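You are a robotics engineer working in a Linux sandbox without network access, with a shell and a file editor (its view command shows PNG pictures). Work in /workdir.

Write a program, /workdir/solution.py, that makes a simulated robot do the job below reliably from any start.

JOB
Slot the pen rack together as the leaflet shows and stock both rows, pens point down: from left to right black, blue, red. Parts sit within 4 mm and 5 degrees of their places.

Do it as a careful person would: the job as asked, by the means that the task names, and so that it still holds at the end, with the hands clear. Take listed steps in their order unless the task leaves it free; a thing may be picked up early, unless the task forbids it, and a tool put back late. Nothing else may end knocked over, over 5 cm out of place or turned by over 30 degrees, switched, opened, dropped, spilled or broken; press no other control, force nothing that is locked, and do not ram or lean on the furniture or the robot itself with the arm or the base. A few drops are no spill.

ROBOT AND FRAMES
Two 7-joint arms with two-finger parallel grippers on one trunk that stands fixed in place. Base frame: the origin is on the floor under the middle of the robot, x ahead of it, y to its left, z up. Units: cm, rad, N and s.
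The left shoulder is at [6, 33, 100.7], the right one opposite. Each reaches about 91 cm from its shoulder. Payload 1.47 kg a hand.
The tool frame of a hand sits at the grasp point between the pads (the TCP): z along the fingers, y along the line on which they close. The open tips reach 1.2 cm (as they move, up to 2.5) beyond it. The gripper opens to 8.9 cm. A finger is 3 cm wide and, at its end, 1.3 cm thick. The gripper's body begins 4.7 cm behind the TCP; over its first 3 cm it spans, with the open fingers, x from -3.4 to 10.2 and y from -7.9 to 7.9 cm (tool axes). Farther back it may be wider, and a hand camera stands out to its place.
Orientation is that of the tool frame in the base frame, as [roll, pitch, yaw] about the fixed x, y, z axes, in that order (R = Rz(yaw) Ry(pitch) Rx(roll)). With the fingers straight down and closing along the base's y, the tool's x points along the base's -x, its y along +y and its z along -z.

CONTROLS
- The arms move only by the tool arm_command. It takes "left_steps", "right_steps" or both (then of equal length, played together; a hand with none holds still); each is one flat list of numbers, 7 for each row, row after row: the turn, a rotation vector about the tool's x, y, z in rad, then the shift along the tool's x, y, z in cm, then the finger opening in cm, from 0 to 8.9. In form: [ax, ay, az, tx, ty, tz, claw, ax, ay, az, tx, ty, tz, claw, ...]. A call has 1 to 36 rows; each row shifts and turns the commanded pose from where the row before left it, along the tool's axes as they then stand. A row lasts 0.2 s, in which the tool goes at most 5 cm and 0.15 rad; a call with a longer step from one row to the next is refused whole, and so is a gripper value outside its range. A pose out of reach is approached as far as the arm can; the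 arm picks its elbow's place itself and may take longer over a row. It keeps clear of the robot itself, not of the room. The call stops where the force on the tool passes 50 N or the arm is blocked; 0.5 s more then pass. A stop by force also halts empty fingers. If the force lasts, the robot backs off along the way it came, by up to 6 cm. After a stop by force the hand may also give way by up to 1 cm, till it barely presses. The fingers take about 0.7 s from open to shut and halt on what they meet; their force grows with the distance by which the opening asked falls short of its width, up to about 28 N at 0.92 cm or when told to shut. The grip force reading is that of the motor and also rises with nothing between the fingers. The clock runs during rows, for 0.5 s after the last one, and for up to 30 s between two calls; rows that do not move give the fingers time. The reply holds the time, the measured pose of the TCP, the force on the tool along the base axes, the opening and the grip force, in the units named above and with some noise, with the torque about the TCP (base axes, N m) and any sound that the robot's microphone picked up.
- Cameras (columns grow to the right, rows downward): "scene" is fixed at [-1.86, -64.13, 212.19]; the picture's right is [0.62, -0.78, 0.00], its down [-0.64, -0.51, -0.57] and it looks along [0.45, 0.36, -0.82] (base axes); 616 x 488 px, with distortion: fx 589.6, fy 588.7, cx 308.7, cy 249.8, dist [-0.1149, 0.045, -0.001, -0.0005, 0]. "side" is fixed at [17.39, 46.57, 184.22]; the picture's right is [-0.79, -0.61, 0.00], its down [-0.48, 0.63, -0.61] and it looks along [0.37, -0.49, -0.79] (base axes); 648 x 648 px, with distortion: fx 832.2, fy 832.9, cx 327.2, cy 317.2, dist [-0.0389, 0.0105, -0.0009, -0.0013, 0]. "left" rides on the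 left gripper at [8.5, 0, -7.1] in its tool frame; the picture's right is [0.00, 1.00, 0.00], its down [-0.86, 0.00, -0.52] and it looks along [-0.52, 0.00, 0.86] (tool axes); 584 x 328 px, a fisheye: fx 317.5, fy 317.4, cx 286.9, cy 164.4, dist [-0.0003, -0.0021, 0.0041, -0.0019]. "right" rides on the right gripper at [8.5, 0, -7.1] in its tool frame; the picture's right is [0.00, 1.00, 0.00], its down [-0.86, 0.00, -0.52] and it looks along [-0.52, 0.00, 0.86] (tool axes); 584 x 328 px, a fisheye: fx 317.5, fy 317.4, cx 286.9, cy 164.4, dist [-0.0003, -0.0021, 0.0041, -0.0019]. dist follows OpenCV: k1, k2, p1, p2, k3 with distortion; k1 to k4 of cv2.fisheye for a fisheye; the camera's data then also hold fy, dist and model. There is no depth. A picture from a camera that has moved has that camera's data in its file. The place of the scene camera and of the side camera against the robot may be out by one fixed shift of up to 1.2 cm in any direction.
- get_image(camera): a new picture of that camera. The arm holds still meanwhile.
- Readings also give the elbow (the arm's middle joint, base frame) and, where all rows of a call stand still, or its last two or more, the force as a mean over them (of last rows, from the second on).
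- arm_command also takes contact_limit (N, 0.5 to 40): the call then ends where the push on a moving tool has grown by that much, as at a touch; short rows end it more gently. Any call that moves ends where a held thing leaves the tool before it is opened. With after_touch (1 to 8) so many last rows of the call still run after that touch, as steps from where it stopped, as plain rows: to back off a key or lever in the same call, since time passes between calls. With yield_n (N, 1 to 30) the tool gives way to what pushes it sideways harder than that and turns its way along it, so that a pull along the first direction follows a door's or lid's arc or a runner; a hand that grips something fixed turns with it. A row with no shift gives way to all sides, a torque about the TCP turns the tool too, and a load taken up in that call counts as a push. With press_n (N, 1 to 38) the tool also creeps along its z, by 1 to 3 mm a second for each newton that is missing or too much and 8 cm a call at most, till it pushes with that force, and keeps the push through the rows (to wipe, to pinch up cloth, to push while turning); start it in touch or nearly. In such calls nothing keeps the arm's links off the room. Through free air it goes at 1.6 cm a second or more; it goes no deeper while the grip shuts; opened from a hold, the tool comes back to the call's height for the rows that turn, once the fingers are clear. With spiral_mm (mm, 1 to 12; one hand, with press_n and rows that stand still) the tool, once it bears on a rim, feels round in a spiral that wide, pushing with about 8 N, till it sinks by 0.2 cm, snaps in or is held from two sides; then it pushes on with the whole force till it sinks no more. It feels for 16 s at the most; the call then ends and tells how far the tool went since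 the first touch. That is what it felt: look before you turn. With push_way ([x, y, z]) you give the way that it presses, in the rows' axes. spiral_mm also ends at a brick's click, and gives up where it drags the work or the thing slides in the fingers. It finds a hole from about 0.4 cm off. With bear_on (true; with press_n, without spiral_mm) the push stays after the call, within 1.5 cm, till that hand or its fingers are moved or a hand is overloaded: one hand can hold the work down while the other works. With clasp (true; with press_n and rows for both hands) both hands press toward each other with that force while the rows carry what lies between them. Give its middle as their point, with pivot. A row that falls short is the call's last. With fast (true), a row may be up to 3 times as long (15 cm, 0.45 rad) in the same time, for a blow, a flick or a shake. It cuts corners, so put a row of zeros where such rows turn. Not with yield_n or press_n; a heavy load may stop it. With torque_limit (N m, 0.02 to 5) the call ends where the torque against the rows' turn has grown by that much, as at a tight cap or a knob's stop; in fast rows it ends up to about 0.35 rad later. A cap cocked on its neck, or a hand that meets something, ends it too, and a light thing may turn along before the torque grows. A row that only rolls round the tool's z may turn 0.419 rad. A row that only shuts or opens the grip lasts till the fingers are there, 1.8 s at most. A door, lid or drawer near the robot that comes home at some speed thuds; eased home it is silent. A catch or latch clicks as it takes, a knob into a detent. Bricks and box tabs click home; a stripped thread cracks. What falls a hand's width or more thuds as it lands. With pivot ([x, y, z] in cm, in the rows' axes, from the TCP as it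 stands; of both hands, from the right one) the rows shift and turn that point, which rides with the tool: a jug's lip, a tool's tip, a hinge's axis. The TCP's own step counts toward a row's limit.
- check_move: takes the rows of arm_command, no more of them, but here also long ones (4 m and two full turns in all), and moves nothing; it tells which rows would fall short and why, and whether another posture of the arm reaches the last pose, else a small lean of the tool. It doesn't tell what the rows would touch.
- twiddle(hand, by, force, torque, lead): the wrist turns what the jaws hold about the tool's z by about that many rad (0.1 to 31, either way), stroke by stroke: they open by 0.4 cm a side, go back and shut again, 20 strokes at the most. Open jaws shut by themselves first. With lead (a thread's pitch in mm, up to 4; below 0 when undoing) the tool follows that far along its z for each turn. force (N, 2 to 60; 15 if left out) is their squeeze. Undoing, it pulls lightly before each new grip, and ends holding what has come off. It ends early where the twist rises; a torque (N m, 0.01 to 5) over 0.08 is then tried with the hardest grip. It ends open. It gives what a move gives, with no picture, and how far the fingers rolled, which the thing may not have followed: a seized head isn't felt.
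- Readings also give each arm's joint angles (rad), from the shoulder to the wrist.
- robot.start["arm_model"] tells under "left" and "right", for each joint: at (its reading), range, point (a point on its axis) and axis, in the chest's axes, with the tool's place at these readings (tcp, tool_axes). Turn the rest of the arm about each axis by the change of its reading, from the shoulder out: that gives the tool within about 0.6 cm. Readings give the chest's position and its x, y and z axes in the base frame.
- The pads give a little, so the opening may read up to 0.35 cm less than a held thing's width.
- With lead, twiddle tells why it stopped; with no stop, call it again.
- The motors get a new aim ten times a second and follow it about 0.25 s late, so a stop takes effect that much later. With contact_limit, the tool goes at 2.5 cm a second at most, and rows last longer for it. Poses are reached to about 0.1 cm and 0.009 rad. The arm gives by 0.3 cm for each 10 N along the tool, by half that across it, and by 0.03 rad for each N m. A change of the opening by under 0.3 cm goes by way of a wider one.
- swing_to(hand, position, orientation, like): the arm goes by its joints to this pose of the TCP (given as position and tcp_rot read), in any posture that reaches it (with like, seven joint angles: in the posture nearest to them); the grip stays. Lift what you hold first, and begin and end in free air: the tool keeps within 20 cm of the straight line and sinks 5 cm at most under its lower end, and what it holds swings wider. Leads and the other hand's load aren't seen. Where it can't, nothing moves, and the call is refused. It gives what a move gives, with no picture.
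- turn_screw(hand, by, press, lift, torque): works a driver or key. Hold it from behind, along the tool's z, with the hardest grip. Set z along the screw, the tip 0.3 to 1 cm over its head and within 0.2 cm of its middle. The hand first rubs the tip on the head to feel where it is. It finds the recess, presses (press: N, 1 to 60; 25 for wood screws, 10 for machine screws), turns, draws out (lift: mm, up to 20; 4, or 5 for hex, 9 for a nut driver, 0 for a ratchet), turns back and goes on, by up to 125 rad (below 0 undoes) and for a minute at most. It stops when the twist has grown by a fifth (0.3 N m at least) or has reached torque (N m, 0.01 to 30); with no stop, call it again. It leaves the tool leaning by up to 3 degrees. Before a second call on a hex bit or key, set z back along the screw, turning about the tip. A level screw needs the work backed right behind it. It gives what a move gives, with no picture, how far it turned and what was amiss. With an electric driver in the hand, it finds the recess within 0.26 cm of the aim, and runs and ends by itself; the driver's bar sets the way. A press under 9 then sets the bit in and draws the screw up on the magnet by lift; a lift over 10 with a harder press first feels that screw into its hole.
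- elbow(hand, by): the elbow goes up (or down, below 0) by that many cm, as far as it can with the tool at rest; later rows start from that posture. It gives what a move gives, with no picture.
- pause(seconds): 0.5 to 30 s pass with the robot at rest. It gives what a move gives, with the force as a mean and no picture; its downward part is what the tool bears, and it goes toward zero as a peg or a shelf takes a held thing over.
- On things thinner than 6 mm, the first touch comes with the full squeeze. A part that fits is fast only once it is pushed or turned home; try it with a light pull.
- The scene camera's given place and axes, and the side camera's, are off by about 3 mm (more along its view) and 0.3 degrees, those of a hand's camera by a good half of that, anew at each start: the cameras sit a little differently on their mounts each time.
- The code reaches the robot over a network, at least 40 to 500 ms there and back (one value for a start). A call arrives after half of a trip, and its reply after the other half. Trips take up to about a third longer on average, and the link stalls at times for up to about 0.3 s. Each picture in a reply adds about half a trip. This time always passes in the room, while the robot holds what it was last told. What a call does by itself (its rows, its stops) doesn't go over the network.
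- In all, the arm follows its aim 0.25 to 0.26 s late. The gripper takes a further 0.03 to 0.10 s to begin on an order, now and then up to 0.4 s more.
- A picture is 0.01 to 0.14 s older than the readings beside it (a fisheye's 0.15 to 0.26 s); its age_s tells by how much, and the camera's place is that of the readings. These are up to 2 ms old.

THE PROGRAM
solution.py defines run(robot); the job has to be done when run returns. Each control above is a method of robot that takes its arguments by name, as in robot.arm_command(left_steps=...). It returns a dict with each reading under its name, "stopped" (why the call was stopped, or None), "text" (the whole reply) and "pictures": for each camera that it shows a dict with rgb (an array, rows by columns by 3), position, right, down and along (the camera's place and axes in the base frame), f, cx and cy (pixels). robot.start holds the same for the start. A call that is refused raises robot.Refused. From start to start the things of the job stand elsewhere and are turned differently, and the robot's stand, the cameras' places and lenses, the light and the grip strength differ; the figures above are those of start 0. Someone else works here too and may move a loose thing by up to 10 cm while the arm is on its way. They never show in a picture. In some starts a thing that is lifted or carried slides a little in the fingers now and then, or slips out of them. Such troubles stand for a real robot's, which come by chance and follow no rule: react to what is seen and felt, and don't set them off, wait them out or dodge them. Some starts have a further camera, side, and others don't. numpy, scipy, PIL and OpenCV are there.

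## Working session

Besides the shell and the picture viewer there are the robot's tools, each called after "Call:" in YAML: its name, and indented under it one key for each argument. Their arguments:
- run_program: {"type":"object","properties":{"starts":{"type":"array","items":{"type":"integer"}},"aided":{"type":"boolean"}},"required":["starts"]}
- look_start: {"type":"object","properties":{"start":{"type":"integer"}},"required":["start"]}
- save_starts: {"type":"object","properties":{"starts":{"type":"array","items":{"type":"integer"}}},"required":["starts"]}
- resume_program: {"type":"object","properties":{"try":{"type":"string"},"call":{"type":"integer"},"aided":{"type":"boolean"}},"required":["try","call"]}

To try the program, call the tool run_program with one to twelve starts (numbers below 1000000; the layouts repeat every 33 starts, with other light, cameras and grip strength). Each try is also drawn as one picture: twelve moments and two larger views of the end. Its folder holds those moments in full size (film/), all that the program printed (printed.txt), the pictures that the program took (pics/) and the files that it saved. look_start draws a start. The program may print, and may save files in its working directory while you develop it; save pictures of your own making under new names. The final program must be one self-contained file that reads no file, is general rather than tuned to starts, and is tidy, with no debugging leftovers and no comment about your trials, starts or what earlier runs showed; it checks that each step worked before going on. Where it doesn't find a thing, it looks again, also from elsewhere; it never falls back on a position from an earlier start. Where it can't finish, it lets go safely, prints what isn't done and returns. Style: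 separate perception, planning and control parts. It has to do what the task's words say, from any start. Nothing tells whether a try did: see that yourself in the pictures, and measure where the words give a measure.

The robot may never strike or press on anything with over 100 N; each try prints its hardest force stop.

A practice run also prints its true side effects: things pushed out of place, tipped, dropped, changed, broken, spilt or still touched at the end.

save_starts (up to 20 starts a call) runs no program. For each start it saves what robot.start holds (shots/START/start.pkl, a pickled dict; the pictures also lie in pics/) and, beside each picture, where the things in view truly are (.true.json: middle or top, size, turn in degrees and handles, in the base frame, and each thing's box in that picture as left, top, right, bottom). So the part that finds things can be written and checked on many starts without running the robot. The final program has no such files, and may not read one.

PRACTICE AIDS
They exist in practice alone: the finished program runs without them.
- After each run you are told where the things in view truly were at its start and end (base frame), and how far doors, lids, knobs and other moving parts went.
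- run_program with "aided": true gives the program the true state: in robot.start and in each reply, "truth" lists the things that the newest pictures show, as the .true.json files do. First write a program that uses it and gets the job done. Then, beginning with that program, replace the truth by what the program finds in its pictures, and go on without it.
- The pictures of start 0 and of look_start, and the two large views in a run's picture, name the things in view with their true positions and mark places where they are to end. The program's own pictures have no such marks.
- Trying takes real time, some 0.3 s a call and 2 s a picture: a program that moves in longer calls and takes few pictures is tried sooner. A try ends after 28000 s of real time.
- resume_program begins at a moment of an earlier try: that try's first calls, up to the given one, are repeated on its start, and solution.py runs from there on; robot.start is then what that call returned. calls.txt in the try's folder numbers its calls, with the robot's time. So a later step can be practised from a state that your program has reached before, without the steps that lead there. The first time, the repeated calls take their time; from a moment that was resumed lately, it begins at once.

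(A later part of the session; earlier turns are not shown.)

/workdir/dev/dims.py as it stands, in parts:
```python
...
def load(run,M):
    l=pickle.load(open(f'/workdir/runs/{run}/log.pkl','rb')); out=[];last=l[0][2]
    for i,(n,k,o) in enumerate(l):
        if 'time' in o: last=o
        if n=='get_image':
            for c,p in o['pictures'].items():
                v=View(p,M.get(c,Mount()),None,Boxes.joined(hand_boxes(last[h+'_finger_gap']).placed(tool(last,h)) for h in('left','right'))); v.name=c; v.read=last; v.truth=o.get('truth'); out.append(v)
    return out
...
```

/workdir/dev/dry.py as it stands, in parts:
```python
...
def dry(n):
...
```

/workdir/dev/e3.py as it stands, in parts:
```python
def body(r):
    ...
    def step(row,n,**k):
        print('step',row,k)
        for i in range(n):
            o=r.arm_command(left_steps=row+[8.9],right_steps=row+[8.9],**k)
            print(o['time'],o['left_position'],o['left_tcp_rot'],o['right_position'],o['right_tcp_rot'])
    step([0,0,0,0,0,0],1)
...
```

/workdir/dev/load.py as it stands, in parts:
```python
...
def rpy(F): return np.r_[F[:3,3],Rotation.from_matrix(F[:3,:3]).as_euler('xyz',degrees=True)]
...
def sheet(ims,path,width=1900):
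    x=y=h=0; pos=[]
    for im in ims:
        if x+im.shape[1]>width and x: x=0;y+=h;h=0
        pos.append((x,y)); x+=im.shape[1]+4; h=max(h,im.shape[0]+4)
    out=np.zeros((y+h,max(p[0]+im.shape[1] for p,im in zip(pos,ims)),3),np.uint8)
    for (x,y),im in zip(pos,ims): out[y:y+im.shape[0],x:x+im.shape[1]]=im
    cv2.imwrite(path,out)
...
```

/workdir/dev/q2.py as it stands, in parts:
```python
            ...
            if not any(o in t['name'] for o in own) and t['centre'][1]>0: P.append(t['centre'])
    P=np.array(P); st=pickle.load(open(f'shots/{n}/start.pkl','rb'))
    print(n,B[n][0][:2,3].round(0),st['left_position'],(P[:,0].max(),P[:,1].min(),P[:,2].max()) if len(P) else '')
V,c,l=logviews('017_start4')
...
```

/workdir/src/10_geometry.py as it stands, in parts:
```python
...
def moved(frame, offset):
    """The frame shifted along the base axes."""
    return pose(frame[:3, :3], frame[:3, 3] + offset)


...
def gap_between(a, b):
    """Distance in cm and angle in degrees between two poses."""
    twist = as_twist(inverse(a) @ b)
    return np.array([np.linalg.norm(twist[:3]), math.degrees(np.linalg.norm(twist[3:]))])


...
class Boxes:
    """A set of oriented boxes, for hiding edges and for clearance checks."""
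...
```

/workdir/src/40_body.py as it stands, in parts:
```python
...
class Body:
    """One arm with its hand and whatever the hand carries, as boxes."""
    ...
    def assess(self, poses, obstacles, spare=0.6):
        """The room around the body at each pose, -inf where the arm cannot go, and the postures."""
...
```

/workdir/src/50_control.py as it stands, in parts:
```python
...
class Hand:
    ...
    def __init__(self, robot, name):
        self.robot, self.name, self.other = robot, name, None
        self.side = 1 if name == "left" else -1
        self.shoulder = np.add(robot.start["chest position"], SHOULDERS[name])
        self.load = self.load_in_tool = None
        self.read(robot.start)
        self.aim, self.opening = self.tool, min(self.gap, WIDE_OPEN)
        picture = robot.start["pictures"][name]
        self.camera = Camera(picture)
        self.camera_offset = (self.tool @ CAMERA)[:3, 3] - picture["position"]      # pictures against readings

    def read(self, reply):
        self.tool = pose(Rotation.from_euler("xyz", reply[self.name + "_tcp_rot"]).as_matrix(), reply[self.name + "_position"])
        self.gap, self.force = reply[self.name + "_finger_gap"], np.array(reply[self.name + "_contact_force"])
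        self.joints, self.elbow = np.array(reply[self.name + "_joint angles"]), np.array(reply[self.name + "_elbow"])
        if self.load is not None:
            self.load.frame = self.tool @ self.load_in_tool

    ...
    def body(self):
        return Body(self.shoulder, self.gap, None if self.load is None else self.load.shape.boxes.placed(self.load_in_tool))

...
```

```bash
cd /workdir && cat src/35_find.py; for f in build tail load replay dry p1 track; do echo "#### $f"; cat dev/$f.py; done
```

```text
# ======================================================================
# Perception: finding the things on the table
# ======================================================================

TABLE_Z = 74.0
WORK_AREA = ((42.0, 108.0), (-56.0, 64.0))
CELL = 0.5

# How far a guess of a pose may be out: shifts in cm and turns in rad.
STANDING = np.array([1.0, 1.0, 0.03, 0.002, 0.002, 0.12])        # a thing on the table
UNMOVED = np.array([0.15, 0.15, 0.03, 0.002, 0.002, 0.015])      # the same, if nobody has touched it
IN_HAND = {SIDE: np.array([0.4, 0.04, 0.4, 0.006, 0.1, 0.006]), HEADER: np.array([0.4, 0.04, 0.4, 0.006, 0.1, 0.006]),
           PLATE: np.array([0.2, 0.04, 0.2, 0.012, 0.1, 0.012]), PEN: np.array([0.3, 0.1, 0.4, 0.01, 0.1, 0.01])}      # tool's axes
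SLOTTED = {SIDE: np.array([0.15, 0.15, 0.05, 0.05, 0.004, 0.015]), HEADER: np.array([0.15, 0.2, 0.05, 0.004, 0.05, 0.015]),
           PLATE: np.array([0.3, 0.3, 0.05, 0.01, 0.02, 0.02]), PEN: np.array([0.2, 0.2, 0.1, 0.04, 0.04, 1e-4])}
LEANING = {SIDE: np.eye(6)[3], HEADER: np.eye(6)[4]}             # the turn by which a panel leans in its slot
UNSEATED = np.array([0, 0, 0.25, 0.01, 0.01, 0])                 # more, where a part may not have gone home


def plan_grid(height):
    xs, ys = (np.arange(low, high, CELL) for low, high in WORK_AREA)
    return np.stack(np.meshgrid(xs, ys, [height], indexing="ij"), -1)[:, :, 0]


def plan_maps(views, colour, height, others):
    """Two maps of the level plane at a height: how much it looks like the colour, and whether it does in all views."""
    grid = plan_grid(height)
    total, count, always = np.zeros(grid.shape[:2]), np.zeros(grid.shape[:2]), np.ones(grid.shape[:2])
    for view in views:
        seen = view.sees(grid.reshape(-1, 3), others).reshape(grid.shape[:2])
        labels = label(view.colours(view.project(grid)))
        total += seen * (labels[..., LABELS[colour]] - labels[..., LABELS["table"]] * (colour != "table"))
        count += seen
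        always = np.where(seen, np.minimum(always, labels[..., LABELS[colour]]), always)
    return (total / np.maximum(count, 1)).astype(np.float32), np.where(count > 0, always, 0.2).astype(np.float32)


def spot(views, others, colour, depth, width, height, count, yaws=range(-90, 90, 4), open_back=False):
    """Likely places, best first, of a level rectangle of one colour with something else around it."""
    grid, (alike, always) = plan_grid(height), plan_maps(views, colour, height, others)
    span = int((math.hypot(depth, width) / 2 + 2.5) / CELL)
    offsets = np.stack(np.meshgrid(*[np.arange(-span, span + 1) * CELL] * 2, [0], indexing="ij"), -1)[:, :, 0]
    scores = []
    for yaw in yaws:
        local = offsets @ spin(Z, yaw)[:3, :3]
        outside = np.maximum(abs(local[..., 0]) - depth / 2, abs(local[..., 1]) - width / 2)
        inside = np.clip(0.5 - outside / CELL, 0, 1).astype(np.float32)
        ring = ((outside > 0.3) & (outside < 1.8) & ~(open_back & (local[..., 0] > depth / 2))).astype(np.float32)
        scores.append(cv2.filter2D(alike, -1, inside / inside.sum()) - 1.5 * cv2.filter2D(always, -1, ring / ring.sum()))
    best, which, places = np.max(scores, 0), np.argmax(scores, 0), []
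    while len(places) < count and best.max() > 0.15:
        at = np.unravel_index(best.argmax(), best.shape)
        places.append(shift(grid[at][0], grid[at][1], TABLE_Z) @ spin(Z, yaws[which[at]]))
        best[np.linalg.norm(grid - grid[at], axis=2) < 3.0] = -np.inf
    return places


def upright(frame, height=TABLE_Z):
    return shift(frame[0, 3], frame[1, 3], height) @ spin(Z, heading(frame[:3, 0]))


def find_stand(shape, contents, views, others):
    """The base, the panel holder or the pen block; contents is the room that what stands in it may fill."""
    depth, width, height = 2 * shape.boxes.halves[0]
    guesses = spot(views, others, shape.colour, depth, width, TABLE_Z + height, 2)
    if shape is BASE:
        guesses = [guess @ spin(Z, yaw) for guess in guesses for yaw in (0, 90, 180, 270)]
    return best_of(Fit(shape, guess, views, STANDING, Boxes.joined([others, contents.placed(guess)]), reaches=(8, 4, 2.5, 2))
                   for guess in guesses)


def find_plates(views, others, heights=(REST_HEIGHT,)):
    """Fits of a hole plate lying level, best first, each at another place."""
    fits = [Fit(PLATE, moved(guess, (height + SHEET / 2) * Z), views, STANDING, others, reaches=(7, 4, 2.5, 2))
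            for height in heights for guess in spot(views, others, "white", PLATE_WIDTH, PLATE_LENGTH, TABLE_Z + height + SHEET, 6)]
    return distinct(fits, 3.0)


def find_leaflet(views, others):
    """Rough pose of the leaflet, from the pale strip where it meets the table."""
    places = spot(views, others, "white", 4.0, 42.0, TABLE_Z, 1, range(-46, 47, 2), open_back=True)
    return places[0] @ shift(-2.0, 0, 0) if places else None


def distinct(fits, distance):
    kept = []
    for fit in sorted(fits, key=lambda fit: -fit.support):
        if all(gap_between(fit.frame, other.frame)[0] > distance for other in kept):
            kept.append(fit)
    return kept


def find_panels(holder, views, others):
    """For each slot of the holder, the shape and fit of the panel that suits it best."""
    found = [None] * len(HOLDER_SLOTS)
    for _ in range(2):
        for index, slot in enumerate(HOLDER_SLOTS):
            hiding = Boxes.joined([others] + [entry[0].boxes.placed(entry[1].frame) for at, entry in enumerate(found)
                                              if entry and at != index and entry[1].support > 0.45])
            options = [(shape, holder @ slot @ spin(Z, yaw)) for shape, yaw in ((SIDE, 90), (SIDE, -90), (HEADER, 0))]
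            found[index] = max(((shape, Fit(shape, guess, views, SLOTTED[shape], hiding, start=lean * LEANING[shape]))
                                for shape, guess in options for lean in (-0.05, 0.0, 0.05)), key=lambda entry: entry[1].evidence)
    return found


def print_faces_front(header, views, others):
    """Whether the blue band shows on the front of the header (1), on its back (-1) or is not seen (0)."""
    votes = 0.0
    for side in (-1, 1):
        band = apply(header, [(side * 0.3, y, z) for y in np.arange(-7.5, 7.6, 0.5) for z in (10.0, 10.6, 11.2)])
        for view in views:
            seen = view.sees(band, Boxes.joined([others, HEADER.boxes.placed(header)]))
            if seen.any():
                red, _, blue = view.colours(view.project(band[seen])[None])[0].T
                votes -= side * ((blue > 1.4 * red).sum() - 0.15 * seen.sum())
    return int(np.sign(votes)) if abs(votes) > 5 else 0


def pen_colour(pen, views, others):
    """Colour of the barrel of a pen at this pose, or None if no pen shows there."""
    barrel = apply(pen, np.arange(8.0, 12.1, 0.2)[:, None] * Z)
    votes = dict.fromkeys(COLOURS + (None,), 0.0)
    for view in views:
        broadside = np.linalg.norm(np.cross(unit(view.pose[:3, 3] - barrel[-1]), pen[:3, 2]))
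        seen = view.sees(barrel, others) & (broadside > 0.2)
        for red, green, blue in view.colours(view.project(barrel[seen])[None])[0] + 8 if seen.any() else ():
            dark = max(red, green, blue) < 65
            colour = "red" if red > 1.75 * green else "blue" if blue > 1.3 * max(red, green) else "black" if dark else None
            votes[colour] += broadside * (1.0 if colour else 0.5)
    return max(votes, key=votes.get) if sum(votes.values()) >= 2 else None


#### build
"""build.py [exp.py] [--replay RUN CALL] [--final]"""
import sys,glob
a=sys.argv[1:]; src=''.join(open(f).read() for f in sorted(glob.glob('/workdir/src/*.py')))
if '--final' in a: open('/workdir/solution.py','w').write(src.rstrip()+'\n'); sys.exit()
rep=()
if '--replay' in a: i=a.index('--replay'); rep=(f'/workdir/runs/{a[i+1]}/log.pkl',int(a[i+2])); a=a[:i]+a[i+3:]
out='/workdir/solution.py'
if '--out' in a: i=a.index('--out'); out=a[i+1]; a=a[:i]+a[i+2:]
open(out,'w').write(src+''.join(open(f).read()+'\n' for f in a)+f'REPLAY={rep!r}\n'+open('/workdir/dev/tail.py').read())
#### tail
# ---------------------------------------------------------------- development harness
import pickle, time, sys, traceback, os
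np.set_printoptions(precision=2, suppress=True, linewidth=170)
class EndOfLog(BaseException): pass
class Recorder:
    def __init__(s, robot, replay=None, upto=0):
        s.robot=robot; s.Refused=robot.Refused if robot else type('Refused',(Exception,),{})
        s.old=pickle.load(open(replay,'rb'))[:upto+1] if replay else []
        s.start=s.old[0][2] if s.old else robot.start
        s.log=[('start',{},s.start)]; s.time=0; s.truth=s.start.get('truth')
    def __getattr__(s,n):
        def f(**k):
            i=len(s.log)
            if i<len(s.old):
                m,k0,o=s.old[i]
                if m!=n or k0.keys()!=k.keys(): raise EndOfLog(f'replay differs at {i}: {m} {list(k0)} vs {n} {list(k)}')
                if 'refused' in o: s.log.append((n,k,o)); raise s.Refused(o['refused'])
            else:
                if s.robot is None: raise EndOfLog('end')
                try: o=getattr(s.robot,n)(**k)
                except s.Refused as e:
                    s.log.append((n,k,{'refused':str(e)})); raise
            s.log.append((n,k,o)); s.time=o.get('time',s.time)
            if 'truth' in o: s.truth=o['truth']
            return o
        return f
REC=None
NOTES=None
def note(*a):
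    print(f'[{len(REC.log)-1} {REC.time:.0f}s]',*a,file=NOTES or sys.stdout,flush=True)
def rpy(F): return np.r_[F[:3,3],Rotation.from_matrix(F[:3,:3]).as_euler('xyz',degrees=True)]
def tw(F): t=as_twist(F); return np.r_[t[:3],np.degrees(t[3:])]
def extra(o): return ' | '.join(l for l in o['text'].split('\n') if not l.startswith(('left_','right_','time','chest','left joints','right joints')))[:400]
_call=Hand.call
def call(self,control,**k):
    o=_call(self,control,**k); opts={a:b for a,b in k.items() if not a.endswith('_steps') and control=='arm_command'}
    if opts or o.get('stopped') or extra(o) or VERBOSE: note(self.name[0],control[:5],opts,self.tool[:3,3],'F',self.force,'gap',self.gap,extra(o))
    return o
Hand.call=call
VERBOSE=False
_run=globals().get('main_run') or run
def run(robot,replay=REPLAY):
    global REC,NOTES
    if robot: NOTES=open('notes.txt','w')
    REC=Recorder(robot,*replay); t=time.process_time()
    try: _run(REC)
    except EndOfLog as e: print('ENDOFLOG',e)
    except Exception: traceback.print_exc(file=NOTES or sys.stdout); print(traceback.format_exc()[-300:])
    finally:
        note('cpu',round(time.process_time()-t))
        if robot: pickle.dump(REC.log,open('log.pkl','wb'))
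#### load
import pickle,json,glob,sys,time
for f in sorted(glob.glob('/workdir/src/*.py')): exec(compile(open(f).read(),f,'exec'))
def note(*a):
    if globals().get('DEBUG'): print(*a)
def rpy(F): return np.r_[F[:3,3],Rotation.from_matrix(F[:3,:3]).as_euler('xyz',degrees=True)]
def tw(F): t=as_twist(F); return np.r_[t[:3],np.degrees(t[3:])]
np.set_printoptions(precision=2,suppress=True,linewidth=170)
SH={'left':np.array([6,33,100.7]),'right':np.array([6,-33,100.7])}
def toolof(o,h): return pose(Rotation.from_euler('xyz',o[h+'_tcp_rot']).as_matrix(),o[h+'_position'])
def layout(n):
    T={}
    for f in glob.glob(f'/workdir/shots/{n}/pics/*.true.json'):
        for t in json.load(open(f))['things']:
            if 'yaw' in t: T[(t['name'],tuple(t['centre']))]=t
    g=lambda nm:sorted([t for t in T.values() if t['name']==nm],key=lambda t:t['centre'][0])
    F=lambda t,z,a:shift(t['centre'][0],t['centre'][1],z)@spin(Z,t['yaw']+a)
    L=dict(plates=[F(t,75.45,90) for t in g('hole plate')],header=F(g('header panel')[0],74.6,90),sides=[F(t,74.6,90) for t in g('side panel')],pens=[F(t,74.6,0) for t in g('click pen')])
    L['base']=[F(t,74,90) for t in g('pen rack base')]; L['block']=[F(t,74,90) for t in g('pen block')]
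    return L,T
def xya(F): return np.r_[F[:3,3],heading(F[:3,0])]
def logviews(run):
    l=pickle.load(open(f'/workdir/runs/{run}/log.pkl','rb')); out=[];last=l[0][2]; st=last
    cams={c:Camera(p) for c,p in st['pictures'].items()}
    off={h:(toolof(st,h)@CAMERA)[:3,3]-st['pictures'][h]['position'] for h in SH}
    for i,(n,k,o) in enumerate(l):
        if 'time' in o: last=o
        if n=='get_image':
            for c,p in o['pictures'].items():
                v=View(cams[c],moved(camera_pose(p),off.get(c,0)),Boxes.joined(Body(SH[h],last[h+'_finger_gap']).boxes(toolof(last,h),np.array(last[h+'_elbow'])) for h in SH),p['rgb']); v.name=c; v.read=last; v.truth=o.get('truth'); v.call=i; out.append(v)
    return out,cams,l
def drawfit(fits,vi=0,scale=3,crop=True):
    v=fits[0].outlines[vi].view
    im=cv2.resize(np.clip(v.image[...,::-1],0,255).astype(np.uint8),None,fx=scale,fy=scale,interpolation=cv2.INTER_CUBIC); U=[]
    for f in fits:
        o=f.outlines[vi]; u=v.project(apply(f.frame,o.points)); U.append(u)
        for a,ok,m in zip(u,o.found,f.misses[vi]):
            cv2.circle(im,tuple(((a+.5)*scale-.5).round().astype(int)),1,(0,255,0) if ok and abs(m)<.9 else (0,0,255),-1)
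    U=np.vstack(U)
    if crop and len(U):
        a=np.maximum((U.min(0)-12)*scale,0).astype(int); b=((U.max(0)+12)*scale).astype(int); im=im[a[1]:b[1],a[0]:b[0]]
    return im
def sheet(ims,path,width=1900):
    x=y=h=0; pos=[]
    for im in ims:
        if x+im.shape[1]>width and x: x=0;y+=h;h=0
        pos.append((x,y)); x+=im.shape[1]+4; h=max(h,im.shape[0]+4)
    out=np.zeros((y+h,max(p[0]+im.shape[1] for p,im in zip(pos,ims)),3),np.uint8)
    for (x,y),im in zip(pos,ims): out[y:y+im.shape[0],x:x+im.shape[1]]=im
    cv2.imwrite(path,out)
def flatten(v,F,x0,x1,z0,z1,y,res=0.02,ax='xz'):
    a,b=np.meshgrid(np.arange(x0,x1,res),np.arange(z1,z0,-res)); c=0*a+y
    P=np.stack({'xz':[a,c,b],'yz':[c,a,b],'yx':[b,a,c]}[ax],-1)
    im=np.ascontiguousarray(np.clip(v.colours(v.project(apply(F,P)))[...,::-1],0,255).astype(np.uint8))
    for x in np.arange(np.ceil(x0),x1):
        cv2.putText(im,f'{x:.0f}',(int((x-x0)/res),12),0,.4,(0,255,255))
        for z in np.arange(np.ceil(z0),z1): cv2.circle(im,(int((x-x0)/res),int((z1-z)/res)),1,(0,255,255),-1)
    for z in np.arange(np.ceil(z0),z1): cv2.putText(im,f'{z:.0f}',(0,int((z1-z)/res)),0,.4,(0,255,255))
    return im
#### replay
"""replay.py RUN [CALL]: run the current src on a logged try; FITS collects (call, name, fit) of every measure."""
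exec(open('/workdir/dev/load.py').read())
import os
FITS=[]; JOB=[]
def replay(runname,upto=10**6,quiet=False):
    global REPLAY,FITS
    REPLAY=(f'/workdir/runs/{runname}/log.pkl',upto); G=globals()
    if '_run' not in G:
        exec(open('/workdir/dev/tail.py').read(),G)
        sf,fs,ji=G['search_fit'],G['find_stand'],Job.__init__
        def keep(f):
            def g(shape,*a,**k):
                r=f(shape,*a,**k); FITS.append((len(REC.log)-1,NAMES[shape],r)); return r
            return g
        G['search_fit'],G['find_stand']=keep(sf),keep(fs)
        def init(s,r): JOB.append(s); ji(s,r)
        Job.__init__=init
    FITS.clear(); G['NOTES']=open(os.devnull,'w') if quiet else None
    G['run'](None,REPLAY)
def show(call,names=None,scale=2,crop=True):
    F=[f for c,n,f in FITS if c==call and (names is None or n in names) and f is not None]
    return [drawfit([f for f in F if f.outlines[i].view is F[0].outlines[i].view],i,scale,crop) for i in range(len(F[0].outlines))]
if __name__=='__main__': replay(sys.argv[1],*map(int,sys.argv[2:3]))
#### dry
"""Offline dry run of the whole job with an ideal robot and ideal sight: dry.py [layouts]"""
_n=__name__; __name__='x'
exec(open('/workdir/dev/p1.py').read())
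import traceback,copy
START=pickle.load(open('/workdir/runs/013_start1/log.pkl','rb'))[0][2]
class Fake:
    Refused=type('Refused',(Exception,),{})
    def __init__(s): s.start=START; s.T={h:toolof(START,h) for h in SH}; s.gap={h:8.9 for h in SH}; s.t=0; s.width=0; s.pics=0; s.calls=0
    def reply(s):
        o={'stopped':None,'text':''}; s.calls+=1
        for h,T in s.T.items():
            P=Posture(SH[h],T[None]); e=(3*P.frames[0,2,:3,3]-SH[h])/2
            o.update({h+'_position':T[:3,3],h+'_tcp_rot':Rotation.from_matrix(T[:3,:3]).as_euler('xyz'),h+'_finger_gap':s.gap[h],h+'_contact_force':np.zeros(3),h+'_joint angles':np.zeros(7),h+'_elbow':e})
        return o
    def arm_command(s,**k):
        for h in SH:
            for r in np.reshape(k.get(h+'_steps',[]),(-1,7)):
                assert np.linalg.norm(r[:3])<=.15 and np.linalg.norm(r[3:6])<=5
                s.T[h]=s.T[h]@pose(turn(r[:3]),r[3:6]); s.gap[h]=r[6] or s.width; s.t+=max(.2,np.linalg.norm(r[3:6])/2.5*('contact_limit' in k))
        s.t+=.8; return s.reply()
    def swing_to(s,hand,position,orientation,like): s.T[hand]=pose(Rotation.from_euler('xyz',orientation).as_matrix(),position); s.t+=3; return s.reply()
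    def check_move(s,**k): return {'text':''}
    def pause(s,**k): return s.reply()
    def get_image(s,camera):
        C=s.T[camera]@CAMERA; s.pics+=1
        return {'pictures':{camera:dict(START['pictures'][camera],position=C[:3,3],right=C[:3,0],down=C[:3,1],along=C[:3,2])}}
LOG=[]
def note(*a):
    if a[0]=='pick': LOG.append(f'{a[1][:2]}:{a[2][0]}{a[3]:.1f}')
    if globals().get('DEBUG'): print(*a)
def dry(n):
    R=Fake(); J=Job(R); S=J.scene=scene_of(n); LOG.clear(); t=time.process_time()
    for h in J.hands: h.camera_offset=0
    S.measure=lambda *a,**k:None; S.survey=S.take_stock=lambda *a,**k:None; J.calibrated=True
    rest=S.loose(PLATE)[0].frame.copy(); rest[:3,3]=np.mean([p.frame[:3,3] for p in S.loose(PLATE)],0); rest[2,3]=74
    def maps(views,colour,height,others):
        g=plan_grid(74.2); F=np.array([shift(*p) for p in g.reshape(-1,3)])
        ok=Boxes.joined([others,Boxes([rest],[(5.6,5.7,1)])]).gaps(F,np.zeros(3),1.0).reshape(g.shape[:2])>.5
        return None,ok&(g[...,0]>45)&(g[...,1]>-44)&(g[...,1]<52)
    globals()['plan_maps']=maps
    pk=J.pick
    def pick(tr): R.width=tr.grasp.width; pk(tr)
    J.pick=pick; r='ok'
    try: J.work()
    except Exception as e: r=repr(e)+' '+' '.join(f.name for f in traceback.extract_tb(e.__traceback__)[2:])
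    if globals().get('DEBUG') and r!='ok': traceback.print_exc()
    return f'{n:2d} {r} sim {R.t:.0f} cpu {time.process_time()-t:.0f} pics {R.pics} calls {R.calls} '+' '.join(LOG)
if _n=='__main__':
    import multiprocessing as mp; dry.__module__='__main__'; N=[int(a) for a in sys.argv[1:]] or range(33); DEBUG=False
    with mp.get_context('fork').Pool(2) as P:
        for s in P.imap(dry,N): print(s,flush=True)
#### p1
"""Offline: ratings of all transfers in all layouts."""
exec(open('/workdir/dev/load.py').read())
B=pickle.load(open('/workdir/v/bases.pkl','rb'))
class H:
    def __init__(s,n): s.name=n; s.shoulder=SH[n]; s.side=1 if n=='left' else -1
def scene_of(n):
    L,T=layout(n); S=Scene()
    b=L['base'][0] if L['base'] else shift(61+5*round((B[n][0][0,3]-61)/5),2+5*round((B[n][0][1,3]-2)/5),74)
    S.stands[BASE]=S.add(BASE,b)
    hd=L['header']; ho=S.stands[HOLDER]=S.add(HOLDER,hd@shift(-4.85,0,-.6))
    S.add(HEADER,ho.frame@HOLDER_SLOTS[2]@spin(Y,3),ho)
    for s,a in zip(HOLDER_SLOTS,(90,-90)): S.add(SIDE,ho.frame@s@spin(Z,a),ho)
    P=np.array([p[:3,3] for p in L['pens']]); c=P.mean(0)
    if L['block']: bl=L['block'][0]
    else: bl=min((shift(c[0],c[1],74)@spin(Z,a) for a in range(-89,90)),key=lambda F:sum(np.linalg.norm(np.array([(F@h)[:3,3] for h in BLOCK_HOLES])-p,axis=1).min() for p in P))
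    bk=S.stands[PEN_BLOCK]=S.add(PEN_BLOCK,bl)
    for h,c in zip(BLOCK_HOLES,'red black blue blue red black'.split()): S.add(PEN,bl@h,bk).colour=c
    for p in L['plates']: S.add(PLATE,p)
    S.add(LEAFLET,B[n][1])
    return S
def one(n):
    J=Job.__new__(Job); J.hands=H('left'),H('right'); S=J.scene=scene_of(n); t=time.process_time(); out=f'{n:2d} '
    for seat in SEATS:
        parts=[p for p in S.loose(seat.shape) if p.colour==seat.colour]; home=S.base.frame@seat.frame
        tr=J.best_transfer(parts,[home],seat.clear+1.2); g=rpy(tr.grasp.tool); r=''
        if tr.rating>-9:
            body=Body(tr.hand.shoulder,tr.grasp.width,tr.part.shape.boxes.placed(inverse(tr.grasp.tool)))
            try: r=len(plan_route(body,moved(tr.tool,tr.rise*Z),moved(tr.goal@tr.grasp.tool,(seat.clear+1.2)*Z),Boxes.joined([FURNITURE,S.boxes(tr.part)])))
            except Trouble: r='X'
        out+=f' {tr.hand.name[0]}{tr.rating:4.1f}/{r}'+(f'({g[0]:.0f},{g[2]:.0f})' if seat.shape is SIDE else '')+(' |' if seat.name[:5] in('right','back ','heade') else '')
        tr.part.frame,tr.part.seat,tr.part.carrier=tr.goal,seat,S.base
    return out+f' cpu {time.process_time()-t:.0f}'
if __name__=='__main__':
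    import multiprocessing as mp
    with mp.get_context('fork').Pool(2) as P:
        for s in P.imap(one,[int(a) for a in sys.argv[1:]] or range(33)): print(s,flush=True)
#### track
"""track.py RUN [name...]: when the true poses changed"""
import pickle,sys,numpy as np
l=pickle.load(open(f'/workdir/runs/{sys.argv[1]}/log.pkl','rb')); known={}
for i,(n,k,o) in enumerate(l):
    if n not in('start','get_image'): continue
    for t in o.get('truth') or []:
        if 'yaw' not in t or (sys.argv[2:] and not any(a in t['name'] for a in sys.argv[2:])): continue
        key=(tuple(t['centre']),t['yaw'],t['tilt']); S=known.setdefault(t['name'],set())
        if key not in S and i>12: print(i,t['name'],*key)
        S.add(key)
```

```bash
cd /workdir && cat > dev/r1.py <<'EOF'
_m=__name__; __name__='x'
exec(open('/workdir/dev/dry.py').read())
pr=plan_route; CASES=[]
def plan_route(body,start,goal,obs):
    try: return pr(body,start,goal,obs)
    except Blocked:
        CASES.append((body.shoulder,body.hand.frames,body.hand.halves,start,goal,obs.frames,obs.halves)); raise
for n in map(int,sys.argv[1:]):
    CASES.clear(); print(dry(n)); 
    if CASES: pickle.dump(CASES[-1],open(f'/tmp/case{n}.pkl','wb'))
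EOF
export OMP_NUM_THREADS=1; (python3 dev/r1.py 0 5 7 > /tmp/a.txt 2>&1 &) ; python3 dev/r1.py 9 11 16 2>&1 | tail; sleep 5; cat /tmp/a.txt
```

```text
 9 Blocked('there is no free way for the arm') fill travel plan_route plan_route sim 307 cpu 15 pics 52 calls 122 si:l1.3 si:l0.8 ho:l1.5 ho:l1.7 he:l1.7 pe:r1.4
11 Blocked('there is no free way for the arm') fill travel plan_route plan_route sim 101 cpu 7 pics 18 calls 39 si:l1.2 si:l-1.1
16 Blocked('there is no free way for the arm') fill travel plan_route plan_route sim 128 cpu 10 pics 22 calls 53 ho:l1.4 si:l1.3 si:l0.1
```

```bash
cd /workdir && sleep 15; cat /tmp/a.txt; cat > dev/r2.py <<'EOF'
exec(open('/workdir/dev/load.py').read())
for n in sys.argv[1:]:
    sh,hf,hh,a,b,of,oh=pickle.load(open(f'/tmp/case{n}.pkl','rb'))
    body=Body(sh,1); body.hand=Boxes(hf,hh); obs=Boxes(of,oh)
    r,P=body.assess(np.array([a,b]),obs,0.1)
    print(n,rpy(a),rpy(b),'room',r,'roll',P.roll,'spare',P.spare,'tw',P.twist,'flex',P.flex,'ang',gap_between(a,b),abs(a[:3,:3]@a[:3,:3].T-np.eye(3)).max())
    for e in (a,b):
        r,P=body.assess(np.array([moved(e,u*Z) for u in (1,2,3,5,7,12,18)]),obs,0.1); print('   up',r,P.spare)
EOF
python3 dev/r2.py 0 5 7 9 11 16
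```

```text
 0 Blocked('there is no free way for the arm') fill travel plan_route plan_route sim 100 cpu 9 pics 18 calls 39 si:l1.2 si:l0.3
 5 Blocked('there is no free way for the arm') fill travel plan_route plan_route sim 450 cpu 23 pics 71 calls 184 ho:l1.1 si:l1.3 si:l0.3 ho:r1.3 ho:l1.4 he:l1.3 pe:l1.4 pe:l1.2 pe:l1.2 pe:r1.6
 7 Blocked('there is no free way for the arm') fill travel plan_route plan_route sim 215 cpu 11 pics 34 calls 82 si:l1.3 si:l0.3 ho:r1.1 ho:r1.1
0 [  67.22   16.06   88.5  -180.    -25.   -108.  ] [ 67.2  -14.61  87.6  180.   -25.     0.  ] room [ 2.1  -1.41] roll [-1.93  0.9 ] spare [6.43 2.06] tw [-0.45  0.36] flex [1.25 0.93] ang [ 30.68 108.  ] 3.3306690738754696e-16
   up [2.54 3.47 3.52 4.   4.   4.   4.  ] [6.25 6.05 5.83 5.36 4.82 3.22 0.87]
   up [-1.42 -1.44 -1.46 -1.5  -0.89  -inf  -inf] [ 1.95  1.82  1.67  1.34  0.94 -0.29 -2.27]
5 [ 64.54 -11.12  93.02 180.   -20.    67.  ] [ 61.62  15.48  94.1  180.   -20.    15.  ] room [ 1.6  -0.68] roll [ 1.1  -0.59] spare [13.19  4.1 ] tw [ 0.36 -0.2 ] flex [0.85 0.96] ang [26.78 52.  ] 4.440892098500626e-16
   up [2.6  2.98 2.98 2.98 2.98 4.   4.  ] [12.92 12.64 12.33 11.67 10.95  8.86  5.89]
   up [-0.69 -0.69 -0.69 -0.68 -0.21  0.79  -inf] [ 3.86  3.6   3.33  2.74  2.1   0.24 -2.42]
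7 [ 78.29  -3.2   80.28 180.   -20.    -1.  ] [ 67.84  -3.    88.18 180.   -20.     0.  ] room [0.76 0.38] roll [-0.55 -0.66] spare [ 1.6  10.17] tw [-0.2  -0.25] flex [0.84 0.69] ang [13.1  1. ] 4.440892098500626e-16
   up [0.76 0.76 0.76 1.55 3.55 3.63 -inf] [ 1.59  1.56  1.51  1.37  1.17  0.4  -1.02]
   up [0.38 1.1  2.1  4.   4.   4.   4.  ] [10.01  9.83  9.64  9.2   8.69  7.14  4.77]
9 [ 66.71 -15.5   92.98 180.   -25.    88.  ] [ 62.1   15.6   97.48 180.   -25.     0.  ] room [ 1.6  -2.34] roll [ 1.62 -0.93] spare [9.57 3.02] tw [ 0.49 -0.35] flex [1.09 1.06] ang [31.76 88.  ] 2.220446049250313e-16
   up [2.6 2.9 2.9 2.9 2.9 4.  4. ] [9.32 9.06 8.77 8.16 7.48 5.54 2.77]
   up [-2.37 -2.39 -2.41 -1.56 -0.73  -inf  -inf] [ 2.75  2.46  2.16  1.51  0.81 -1.18 -4.01]
11 [ 68.34  14.24  90.6  180.   -35.   -77.  ] [ 71.2  -14.61  89.7  180.   -35.     0.  ] room [ 2.1  -1.19] roll [-1.66  0.99] spare [11.48  1.53] tw [-0.75  0.53] flex [0.91 0.84] ang [29.01 77.  ] 2.220446049250313e-16
   up [3.1 4.  4.  4.  4.  4.  4. ] [11.33 11.17 10.98 10.57 10.08  8.57  6.26]
   up [-1.23 -1.26 -1.3  -1.37 -1.42  -inf  -inf] [ 1.44  1.33  1.2   0.91  0.55 -0.59 -2.48]
16 [  69.69   14.36   88.5  -180.    -15.    -93.  ] [ 62.2  -14.61  87.6  180.   -15.     0.  ] room [ 2.1  -1.53] roll [-1.54  0.84] spare [6.11 2.73] tw [-0.29  0.21] flex [1.12 1.05] ang [29.93 93.  ] 1.1102230246251565e-16
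   up [2.83 3.47 3.53 4.   4.   4.   4.  ] [5.91 5.7  5.47 4.96 4.4  2.72 0.27]
   up [-1.54 -1.55 -1.56 -1.16 -0.74  -inf  -inf] [ 2.57  2.4   2.22  1.8   1.32 -0.13 -2.33]
```

```bash
cd /workdir && cat > dev/s1.py <<'EOF'
exec(open('/workdir/dev/load.py').read())
B=pickle.load(open('/workdir/v/bases.pkl','rb'))
ims=[]
for n in range(33):
    s=pickle.load(open(f'shots/{n}/start.pkl','rb'))
    print(n,s['left_position'],s['left_elbow'],s['right_position'],s['chest position'],B[n][0][:2,3].round(), list(s['pictures']))
    im=cv2.resize(np.ascontiguousarray(s['pictures']['scene']['rgb'][...,::-1]),None,fx=.5,fy=.5,interpolation=cv2.INTER_AREA); cv2.putText(im,str(n),(5,20),0,.7,(0,255,255),2); ims.append(im)
sheet(ims,'v/all_scene.png',1900)
EOF
python3 dev/s1.py
```

```text
0 [38.38, 56.56, 108.7] [3.58, 31.63, 130.57] [31.78, -63.65, 109.65] [-0.02, 0.0, 100.71] [66. -6.] ['scene', 'right', 'left', 'side']
1 [43.29, 26.43, 108.07] [4.3, 43.85, 128.53] [45.81, -65.85, 105.61] [0.02, 0.0, 100.7] [64. 28.] ['scene', 'right', 'left', 'side']
2 [47.44, 23.99, 100.82] [8.89, 41.49, 129.03] [35.33, -60.27, 101.69] [0.02, 0.0, 100.72] [62.  2.] ['scene', 'right', 'left', 'side']
3 [45.43, 66.31, 100.46] [13.19, 38.51, 128.89] [33.95, -61.68, 104.87] [-0.0, 0.02, 100.72] [61.  0.] ['scene', 'right', 'left', 'side']
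4 [41.18, 21.12, 106.68] [7.08, 46.44, 127.39] [38.0, -57.07, 108.59] [-0.01, -0.01, 100.69] [66.  6.] ['scene', 'right', 'left', 'side']
5 [28.75, 65.95, 104.61] [2.52, 32.46, 130.23] [40.48, -53.38, 109.05] [0.0, -0.0, 100.72] [65. 12.] ['scene', 'right', 'left', 'side']
6 [46.96, 25.89, 99.18] [8.47, 44.03, 128.03] [38.47, -56.43, 107.44] [0.0, 0.0, 100.69] [66. 10.] ['scene', 'right', 'left', 'side']
7 [34.72, 60.89, 99.52] [4.19, 31.91, 130.48] [44.19, -21.74, 108.46] [0.0, 0.01, 100.69] [66. -3.] ['scene', 'right', 'left', 'side']
8 [34.95, 60.71, 107.95] [4.71, 30.27, 130.22] [35.67, -59.89, 107.6] [0.01, 0.0, 100.7] [61.  2.] ['scene', 'right', 'left', 'side']
9 [47.43, 34.41, 105.45] [6.02, 24.85, 129.41] [40.59, -53.2, 108.62] [0.01, 0.0, 100.7] [62. 12.] ['scene', 'right', 'left', 'side']
10 [32.74, 62.8, 106.87] [5.01, 30.34, 130.71] [37.62, -57.57, 109.52] [-0.01, -0.0, 100.7] [65.  3.] ['scene', 'right', 'left', 'side']
11 [45.65, 66.06, 107.95] [13.22, 38.44, 129.08] [33.77, -61.87, 100.33] [-0.01, -0.02, 100.7] [66. -8.] ['scene', 'right', 'left', 'side']
12 [40.82, 21.8, 109.8] [2.94, 40.91, 129.45] [47.23, -64.06, 104.35] [-0.01, 0.01, 100.7] [62.  7.] ['scene', 'right', 'left', 'side']
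13 [35.13, 60.48, 100.5] [3.85, 31.83, 130.47] [42.89, -17.41, 107.7] [-0.01, 0.01, 100.7] [60. -4.] ['scene', 'right', 'left', 'side']
14 [42.33, 18.76, 104.46] [5.86, 40.81, 129.54] [44.63, -67.23, 104.9] [0.01, 0.0, 100.7] [61.  2.] ['scene', 'right', 'left', 'side']
15 [34.72, 60.92, 108.14] [5.07, 30.5, 130.29] [44.5, -67.4, 98.96] [-0.0, -0.0, 100.69] [60.  2.] ['scene', 'right', 'left', 'side']
16 [37.52, 57.7, 108.56] [4.92, 30.24, 130.55] [32.87, -62.7, 99.94] [-0.0, 0.01, 100.72] [61. -8.] ['scene', 'right', 'left', 'side']
17 [38.87, 25.11, 109.27] [7.44, 51.54, 123.6] [40.96, -52.52, 106.22] [-0.0, -0.01, 100.7] [60. 12.] ['scene', 'right', 'left', 'side']
18 [32.9, 62.66, 106.35] [5.04, 30.25, 130.54] [46.58, -64.89, 102.56] [-0.01, -0.01, 100.69] [59.  2.] ['scene', 'right', 'left', 'side']
19 [44.98, 66.84, 100.98] [13.16, 38.59, 128.87] [34.32, -61.29, 102.83] [-0.0, -0.0, 100.68] [60. -2.] ['scene', 'right', 'left', 'side']
20 [41.33, 20.82, 106.48] [1.96, 37.49, 129.82] [38.19, -56.81, 109.46] [0.01, -0.0, 100.69] [60.  7.] ['scene', 'right', 'left', 'side']
21 [56.94, 23.76, 99.38] [20.34, 45.25, 123.85] [40.74, -21.97, 103.73] [0.01, -0.0, 100.7] [67. -2.] ['scene', 'right', 'left', 'side']
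22 [37.13, 27.64, 108.03] [6.01, 54.15, 121.53] [48.49, -62.31, 103.81] [-0.01, 0.0, 100.7] [66.  6.] ['scene', 'right', 'left', 'side']
23 [37.46, 57.78, 109.44] [4.62, 30.56, 130.46] [32.93, -62.62, 104.54] [0.0, 0.0, 100.73] [62. -3.] ['scene', 'right', 'left', 'side']
24 [34.98, 60.66, 109.39] [4.85, 30.68, 130.3] [44.16, -67.73, 102.44] [-0.01, 0.0, 100.69] [66. -2.] ['scene', 'right', 'left', 'side']
25 [41.52, 20.45, 108.04] [2.35, 37.68, 129.99] [46.13, -65.48, 101.7] [0.0, -0.02, 100.7] [62.  2.] ['scene', 'right', 'left', 'side']
26 [37.5, 57.71, 108.75] [3.96, 31.61, 130.37] [48.13, -22.52, 100.71] [-0.01, 0.0, 100.7] [61. -8.] ['scene', 'right', 'left', 'side']
27 [37.32, 57.96, 106.92] [4.92, 30.35, 130.4] [33.15, -62.45, 99.99] [0.02, -0.01, 100.69] [61. -8.] ['scene', 'right', 'left', 'side']
28 [37.98, 26.45, 109.79] [1.34, 46.33, 126.81] [49.91, -60.11, 102.75] [0.0, 0.01, 100.7] [60. 12.] ['scene', 'right', 'left', 'side']
29 [44.15, 67.79, 99.02] [13.11, 39.25, 129.0] [43.41, -16.09, 105.82] [-0.01, 0.01, 100.7] [66. -3.] ['scene', 'right', 'left', 'side']
30 [34.05, 61.6, 108.83] [4.81, 30.32, 130.36] [45.31, -66.47, 102.28] [0.0, 0.0, 100.71] [61.  2.] ['scene', 'right', 'left', 'side']
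31 [56.24, 32.74, 100.34] [17.86, 50.99, 121.2] [44.91, -66.89, 100.3] [-0.01, 0.01, 100.68] [60.  2.] ['scene', 'right', 'left', 'side']
32 [37.35, 57.93, 107.41] [4.76, 30.26, 130.33] [51.73, -30.65, 101.61] [-0.01, 0.0, 100.7] [62. -8.] ['scene', 'right', 'left', 'side']
```

View /workdir/v/all_scene.png

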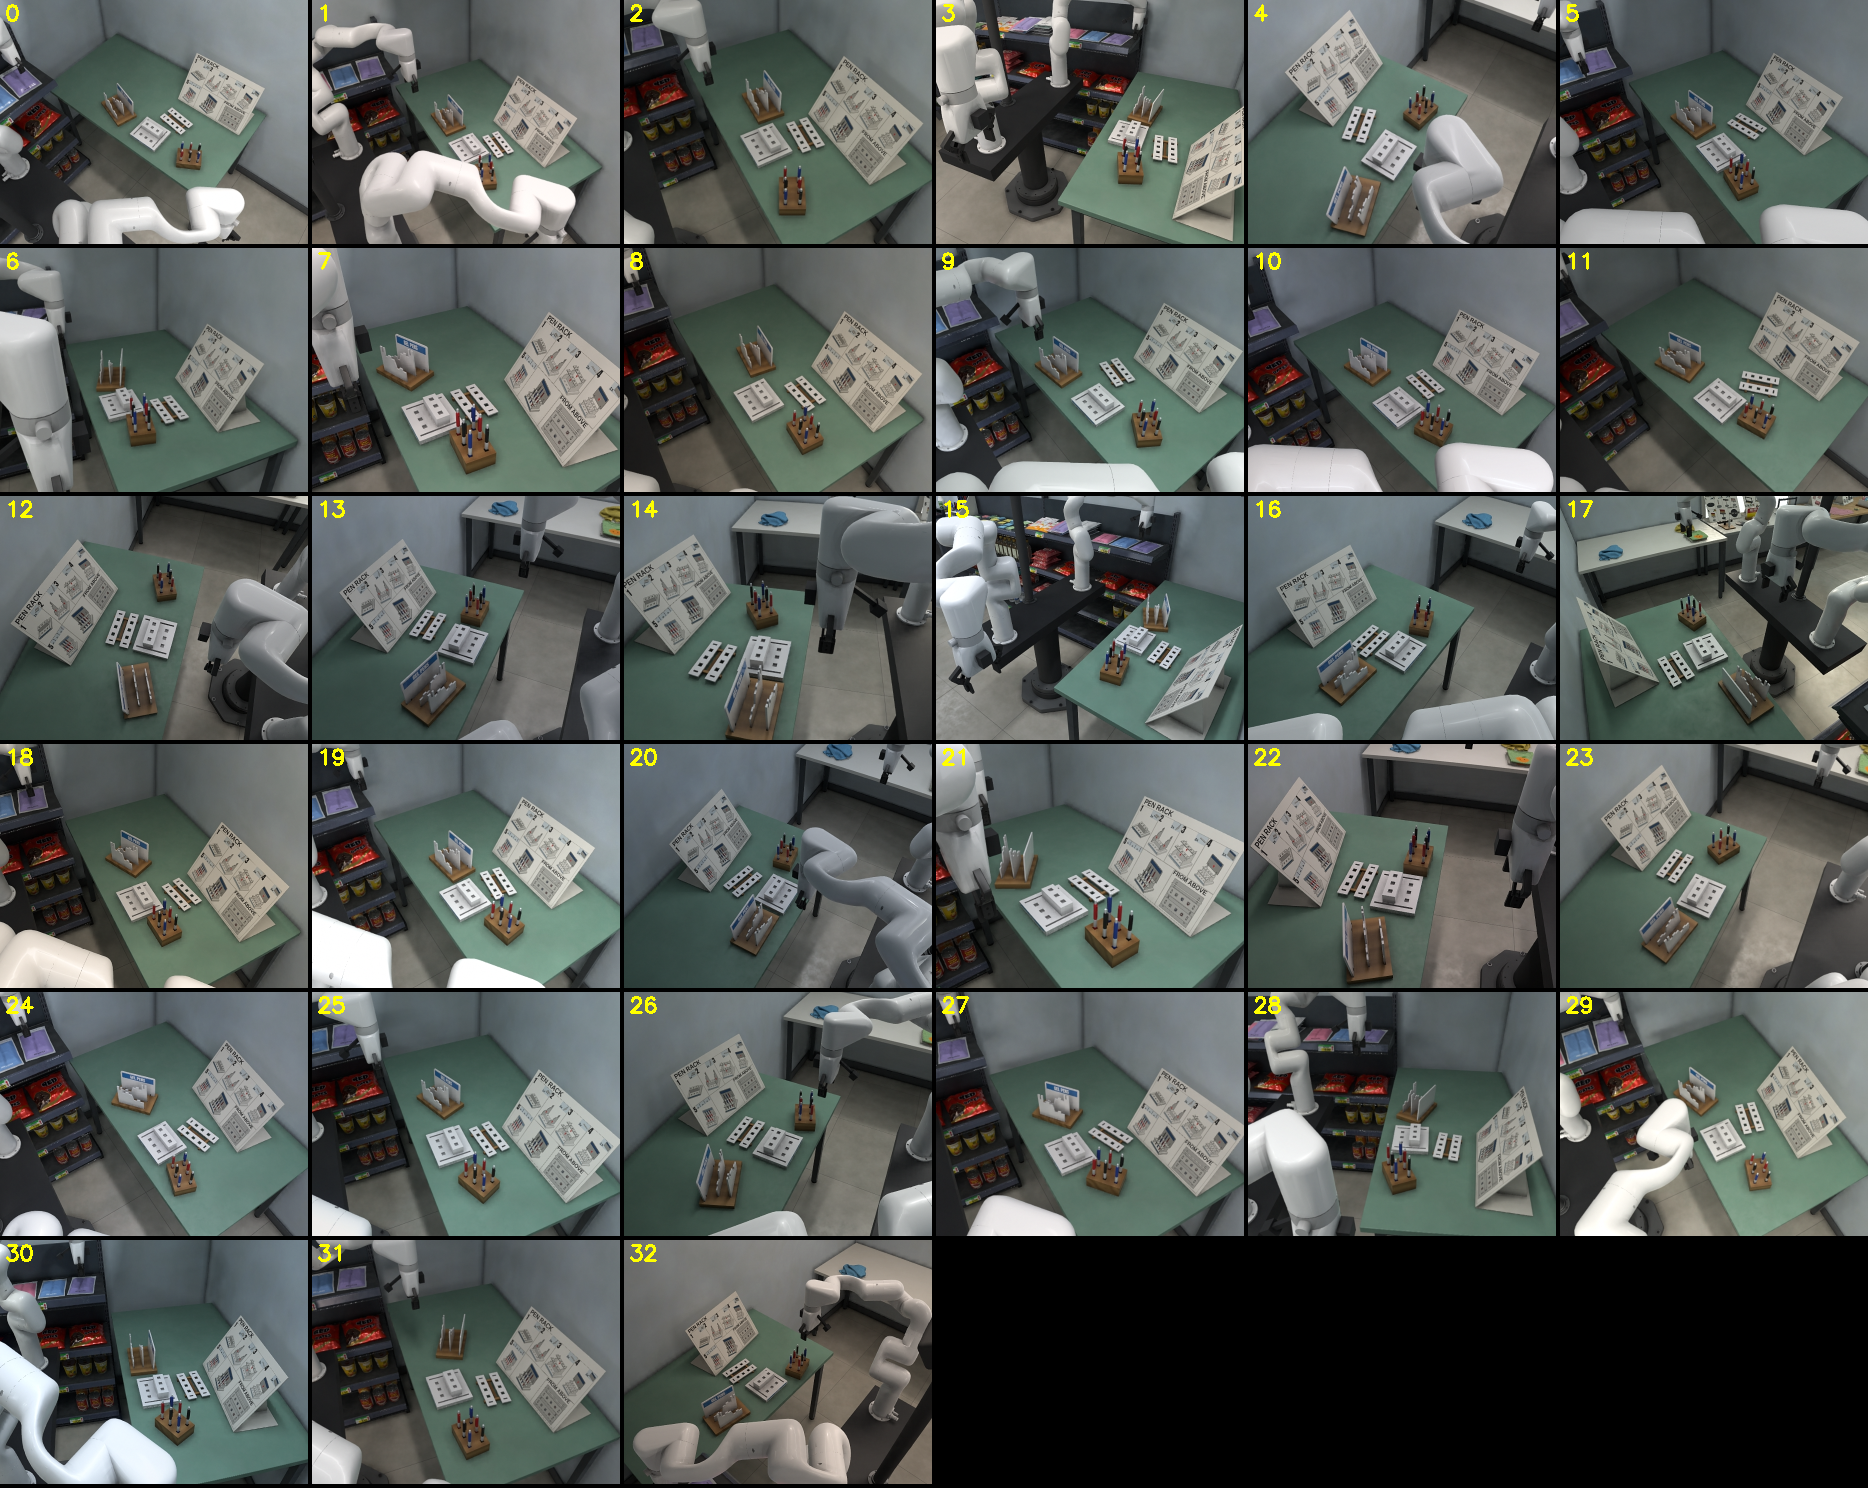

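```bash
cd /workdir && tail -22 runs/017_start4/notes.txt | cut -c1-260; ls runs/017_start4 runs/017_start4/film; python3 - <<'EOF'
import pickle,numpy as np
l=pickle.load(open('runs/017_start4/log.pkl','rb'))
for i,(n,k,o) in list(enumerate(l))[-8:]:
    if 'time' in o: print(i,n,o['left_position'],o['left_elbow'],o['left_contact_force'],o['left_moment'],o['left_joint angles'],o['stopped'])
EOF
```

```text
  File "solution.py", line 1613, in run
    try: _run(REC)
         ~~~~^^^^^
  File "solution.py", line 1566, in run
    Job(robot).work()
    ~~~~~~~~~~~~~~~^^
  File "solution.py", line 1558, in work
    self.stage_plates()
    ~~~~~~~~~~~~~~~~~^^
  File "solution.py", line 1485, in stage_plates
    self.stage(plate, Boxes.joined([FURNITURE, standing, self.scene.boxes(plate, *sides)]))
    ~~~~~~~~~~^^^^^^^^^^^^^^^^^^^^^^^^^^^^^^^^^^^^^^^^^^^^^^^^^^^^^^^^^^^^^^^^^^^^^^^^^^^^^
  File "solution.py", line 1467, in stage
    self.travel(hand, hand.tool_for(moved(transfer.goal, RISE[PLATE] * Z)))
    ~~~~~~~~~~~^^^^^^^^^^^^^^^^^^^^^^^^^^^^^^^^^^^^^^^^^^^^^^^^^^^^^^^^^^^^
  File "solution.py", line 1336, in travel
    hand.go(*route, step=4.5 if hand.load is None else 2.5)
    ~~~~~~~^^^^^^^^^^^^^^^^^^^^^^^^^^^^^^^^^^^^^^^^^^^^^^^^
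  File "solution.py", line 1267, in go
    raise Trouble(f"the {self.name} arm {stopped}")
<run_path>.Trouble: the left arm stopped in row 32 (left hand): the arm was blocked (forearm on something outside); the commanded pose is now the measured one
[72 135s] cpu 33
runs/017_start4:
calls.txt
film
film.png
log.pkl
notes.txt
pics
printed.txt
solution.py

runs/017_start4/film:
00_0s.png
01_13s.png
02_18s.png
03_45s.png
04_58s.png
05_69s.png
06_76s.png
07_93s.png
08_106s.png
09_120s.png
10_128s.png
11_135s.png
65 arm_command [81.16, 0.84, 78.83] [31.49, 18.28, 103.6] [0.0, 0.6, 0.0] [-0.03, -0.01, 0.0] [0.532, 1.295, -0.066, 0.723, -0.742, 0.749, 1.33] None
66 arm_command [81.22, 0.82, 78.76] [32.01, 18.28, 103.3] [0.2, 0.8, 0.3] [-0.03, -0.02, 0.03] [0.532, 1.304, -0.065, 0.71, -0.74, 0.752, 1.326] None
67 arm_command [81.22, 0.83, 78.75] [32.01, 18.28, 103.3] [0.1, -0.4, 0.3] [0.01, -0.04, 0.03] [0.532, 1.304, -0.065, 0.71, -0.74, 0.752, 1.326] None
68 arm_command [81.25, 0.82, 78.01] [31.73, 18.29, 102.88] [-0.5, -0.5, 0.4] [-0.01, -0.03, -0.02] [0.532, 1.325, -0.068, 0.693, -0.738, 0.749, 1.328] None
69 arm_command [81.25, 0.81, 78.04] [31.73, 18.29, 102.88] [-0.4, 0.5, 1.3] [-0.04, 0.01, 0.0] [0.532, 1.325, -0.068, 0.693, -0.738, 0.749, 1.328] None
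70 arm_command [81.24, 0.79, 80.47] [31.53, 18.53, 104.45] [0.7, 1.1, -0.6] [0.0, 0.04, -0.01] [0.532, 1.267, -0.063, 0.731, -0.733, 0.764, 1.312] None
72 arm_command [81.71, 47.34, 81.18] [28.74, 49.2, 110.67] [0.9, -0.3, 0.4] [-0.01, 0.02, -0.02] [-0.744, 1.082, 0.688, 1.412, -0.41, 0.204, -0.438] stopped in row 32 (left hand): the arm was blocked (forearm on something outside); the commanded pose is now the measured one
```

```bash
cd /workdir && cat > dev/s2.py <<'EOF'
exec(open('/workdir/dev/load.py').read())
# top-down rectification of the scene pictures at several heights, in base axes
ims=[]
for n in (28,30,9,5):
    s=pickle.load(open(f'shots/{n}/start.pkl','rb')); p=s['pictures']['scene']
    im=cv2.resize(np.ascontiguousarray(p['rgb'][...,::-1]),None,fx=1.5,fy=1.5,interpolation=cv2.INTER_CUBIC); im=np.clip(im*1.6,0,255).astype(np.uint8); ims.append(im)
sheet(ims,'v/s2.png',1900)
EOF
python3 dev/s2.py
```

```text
(no output)
```

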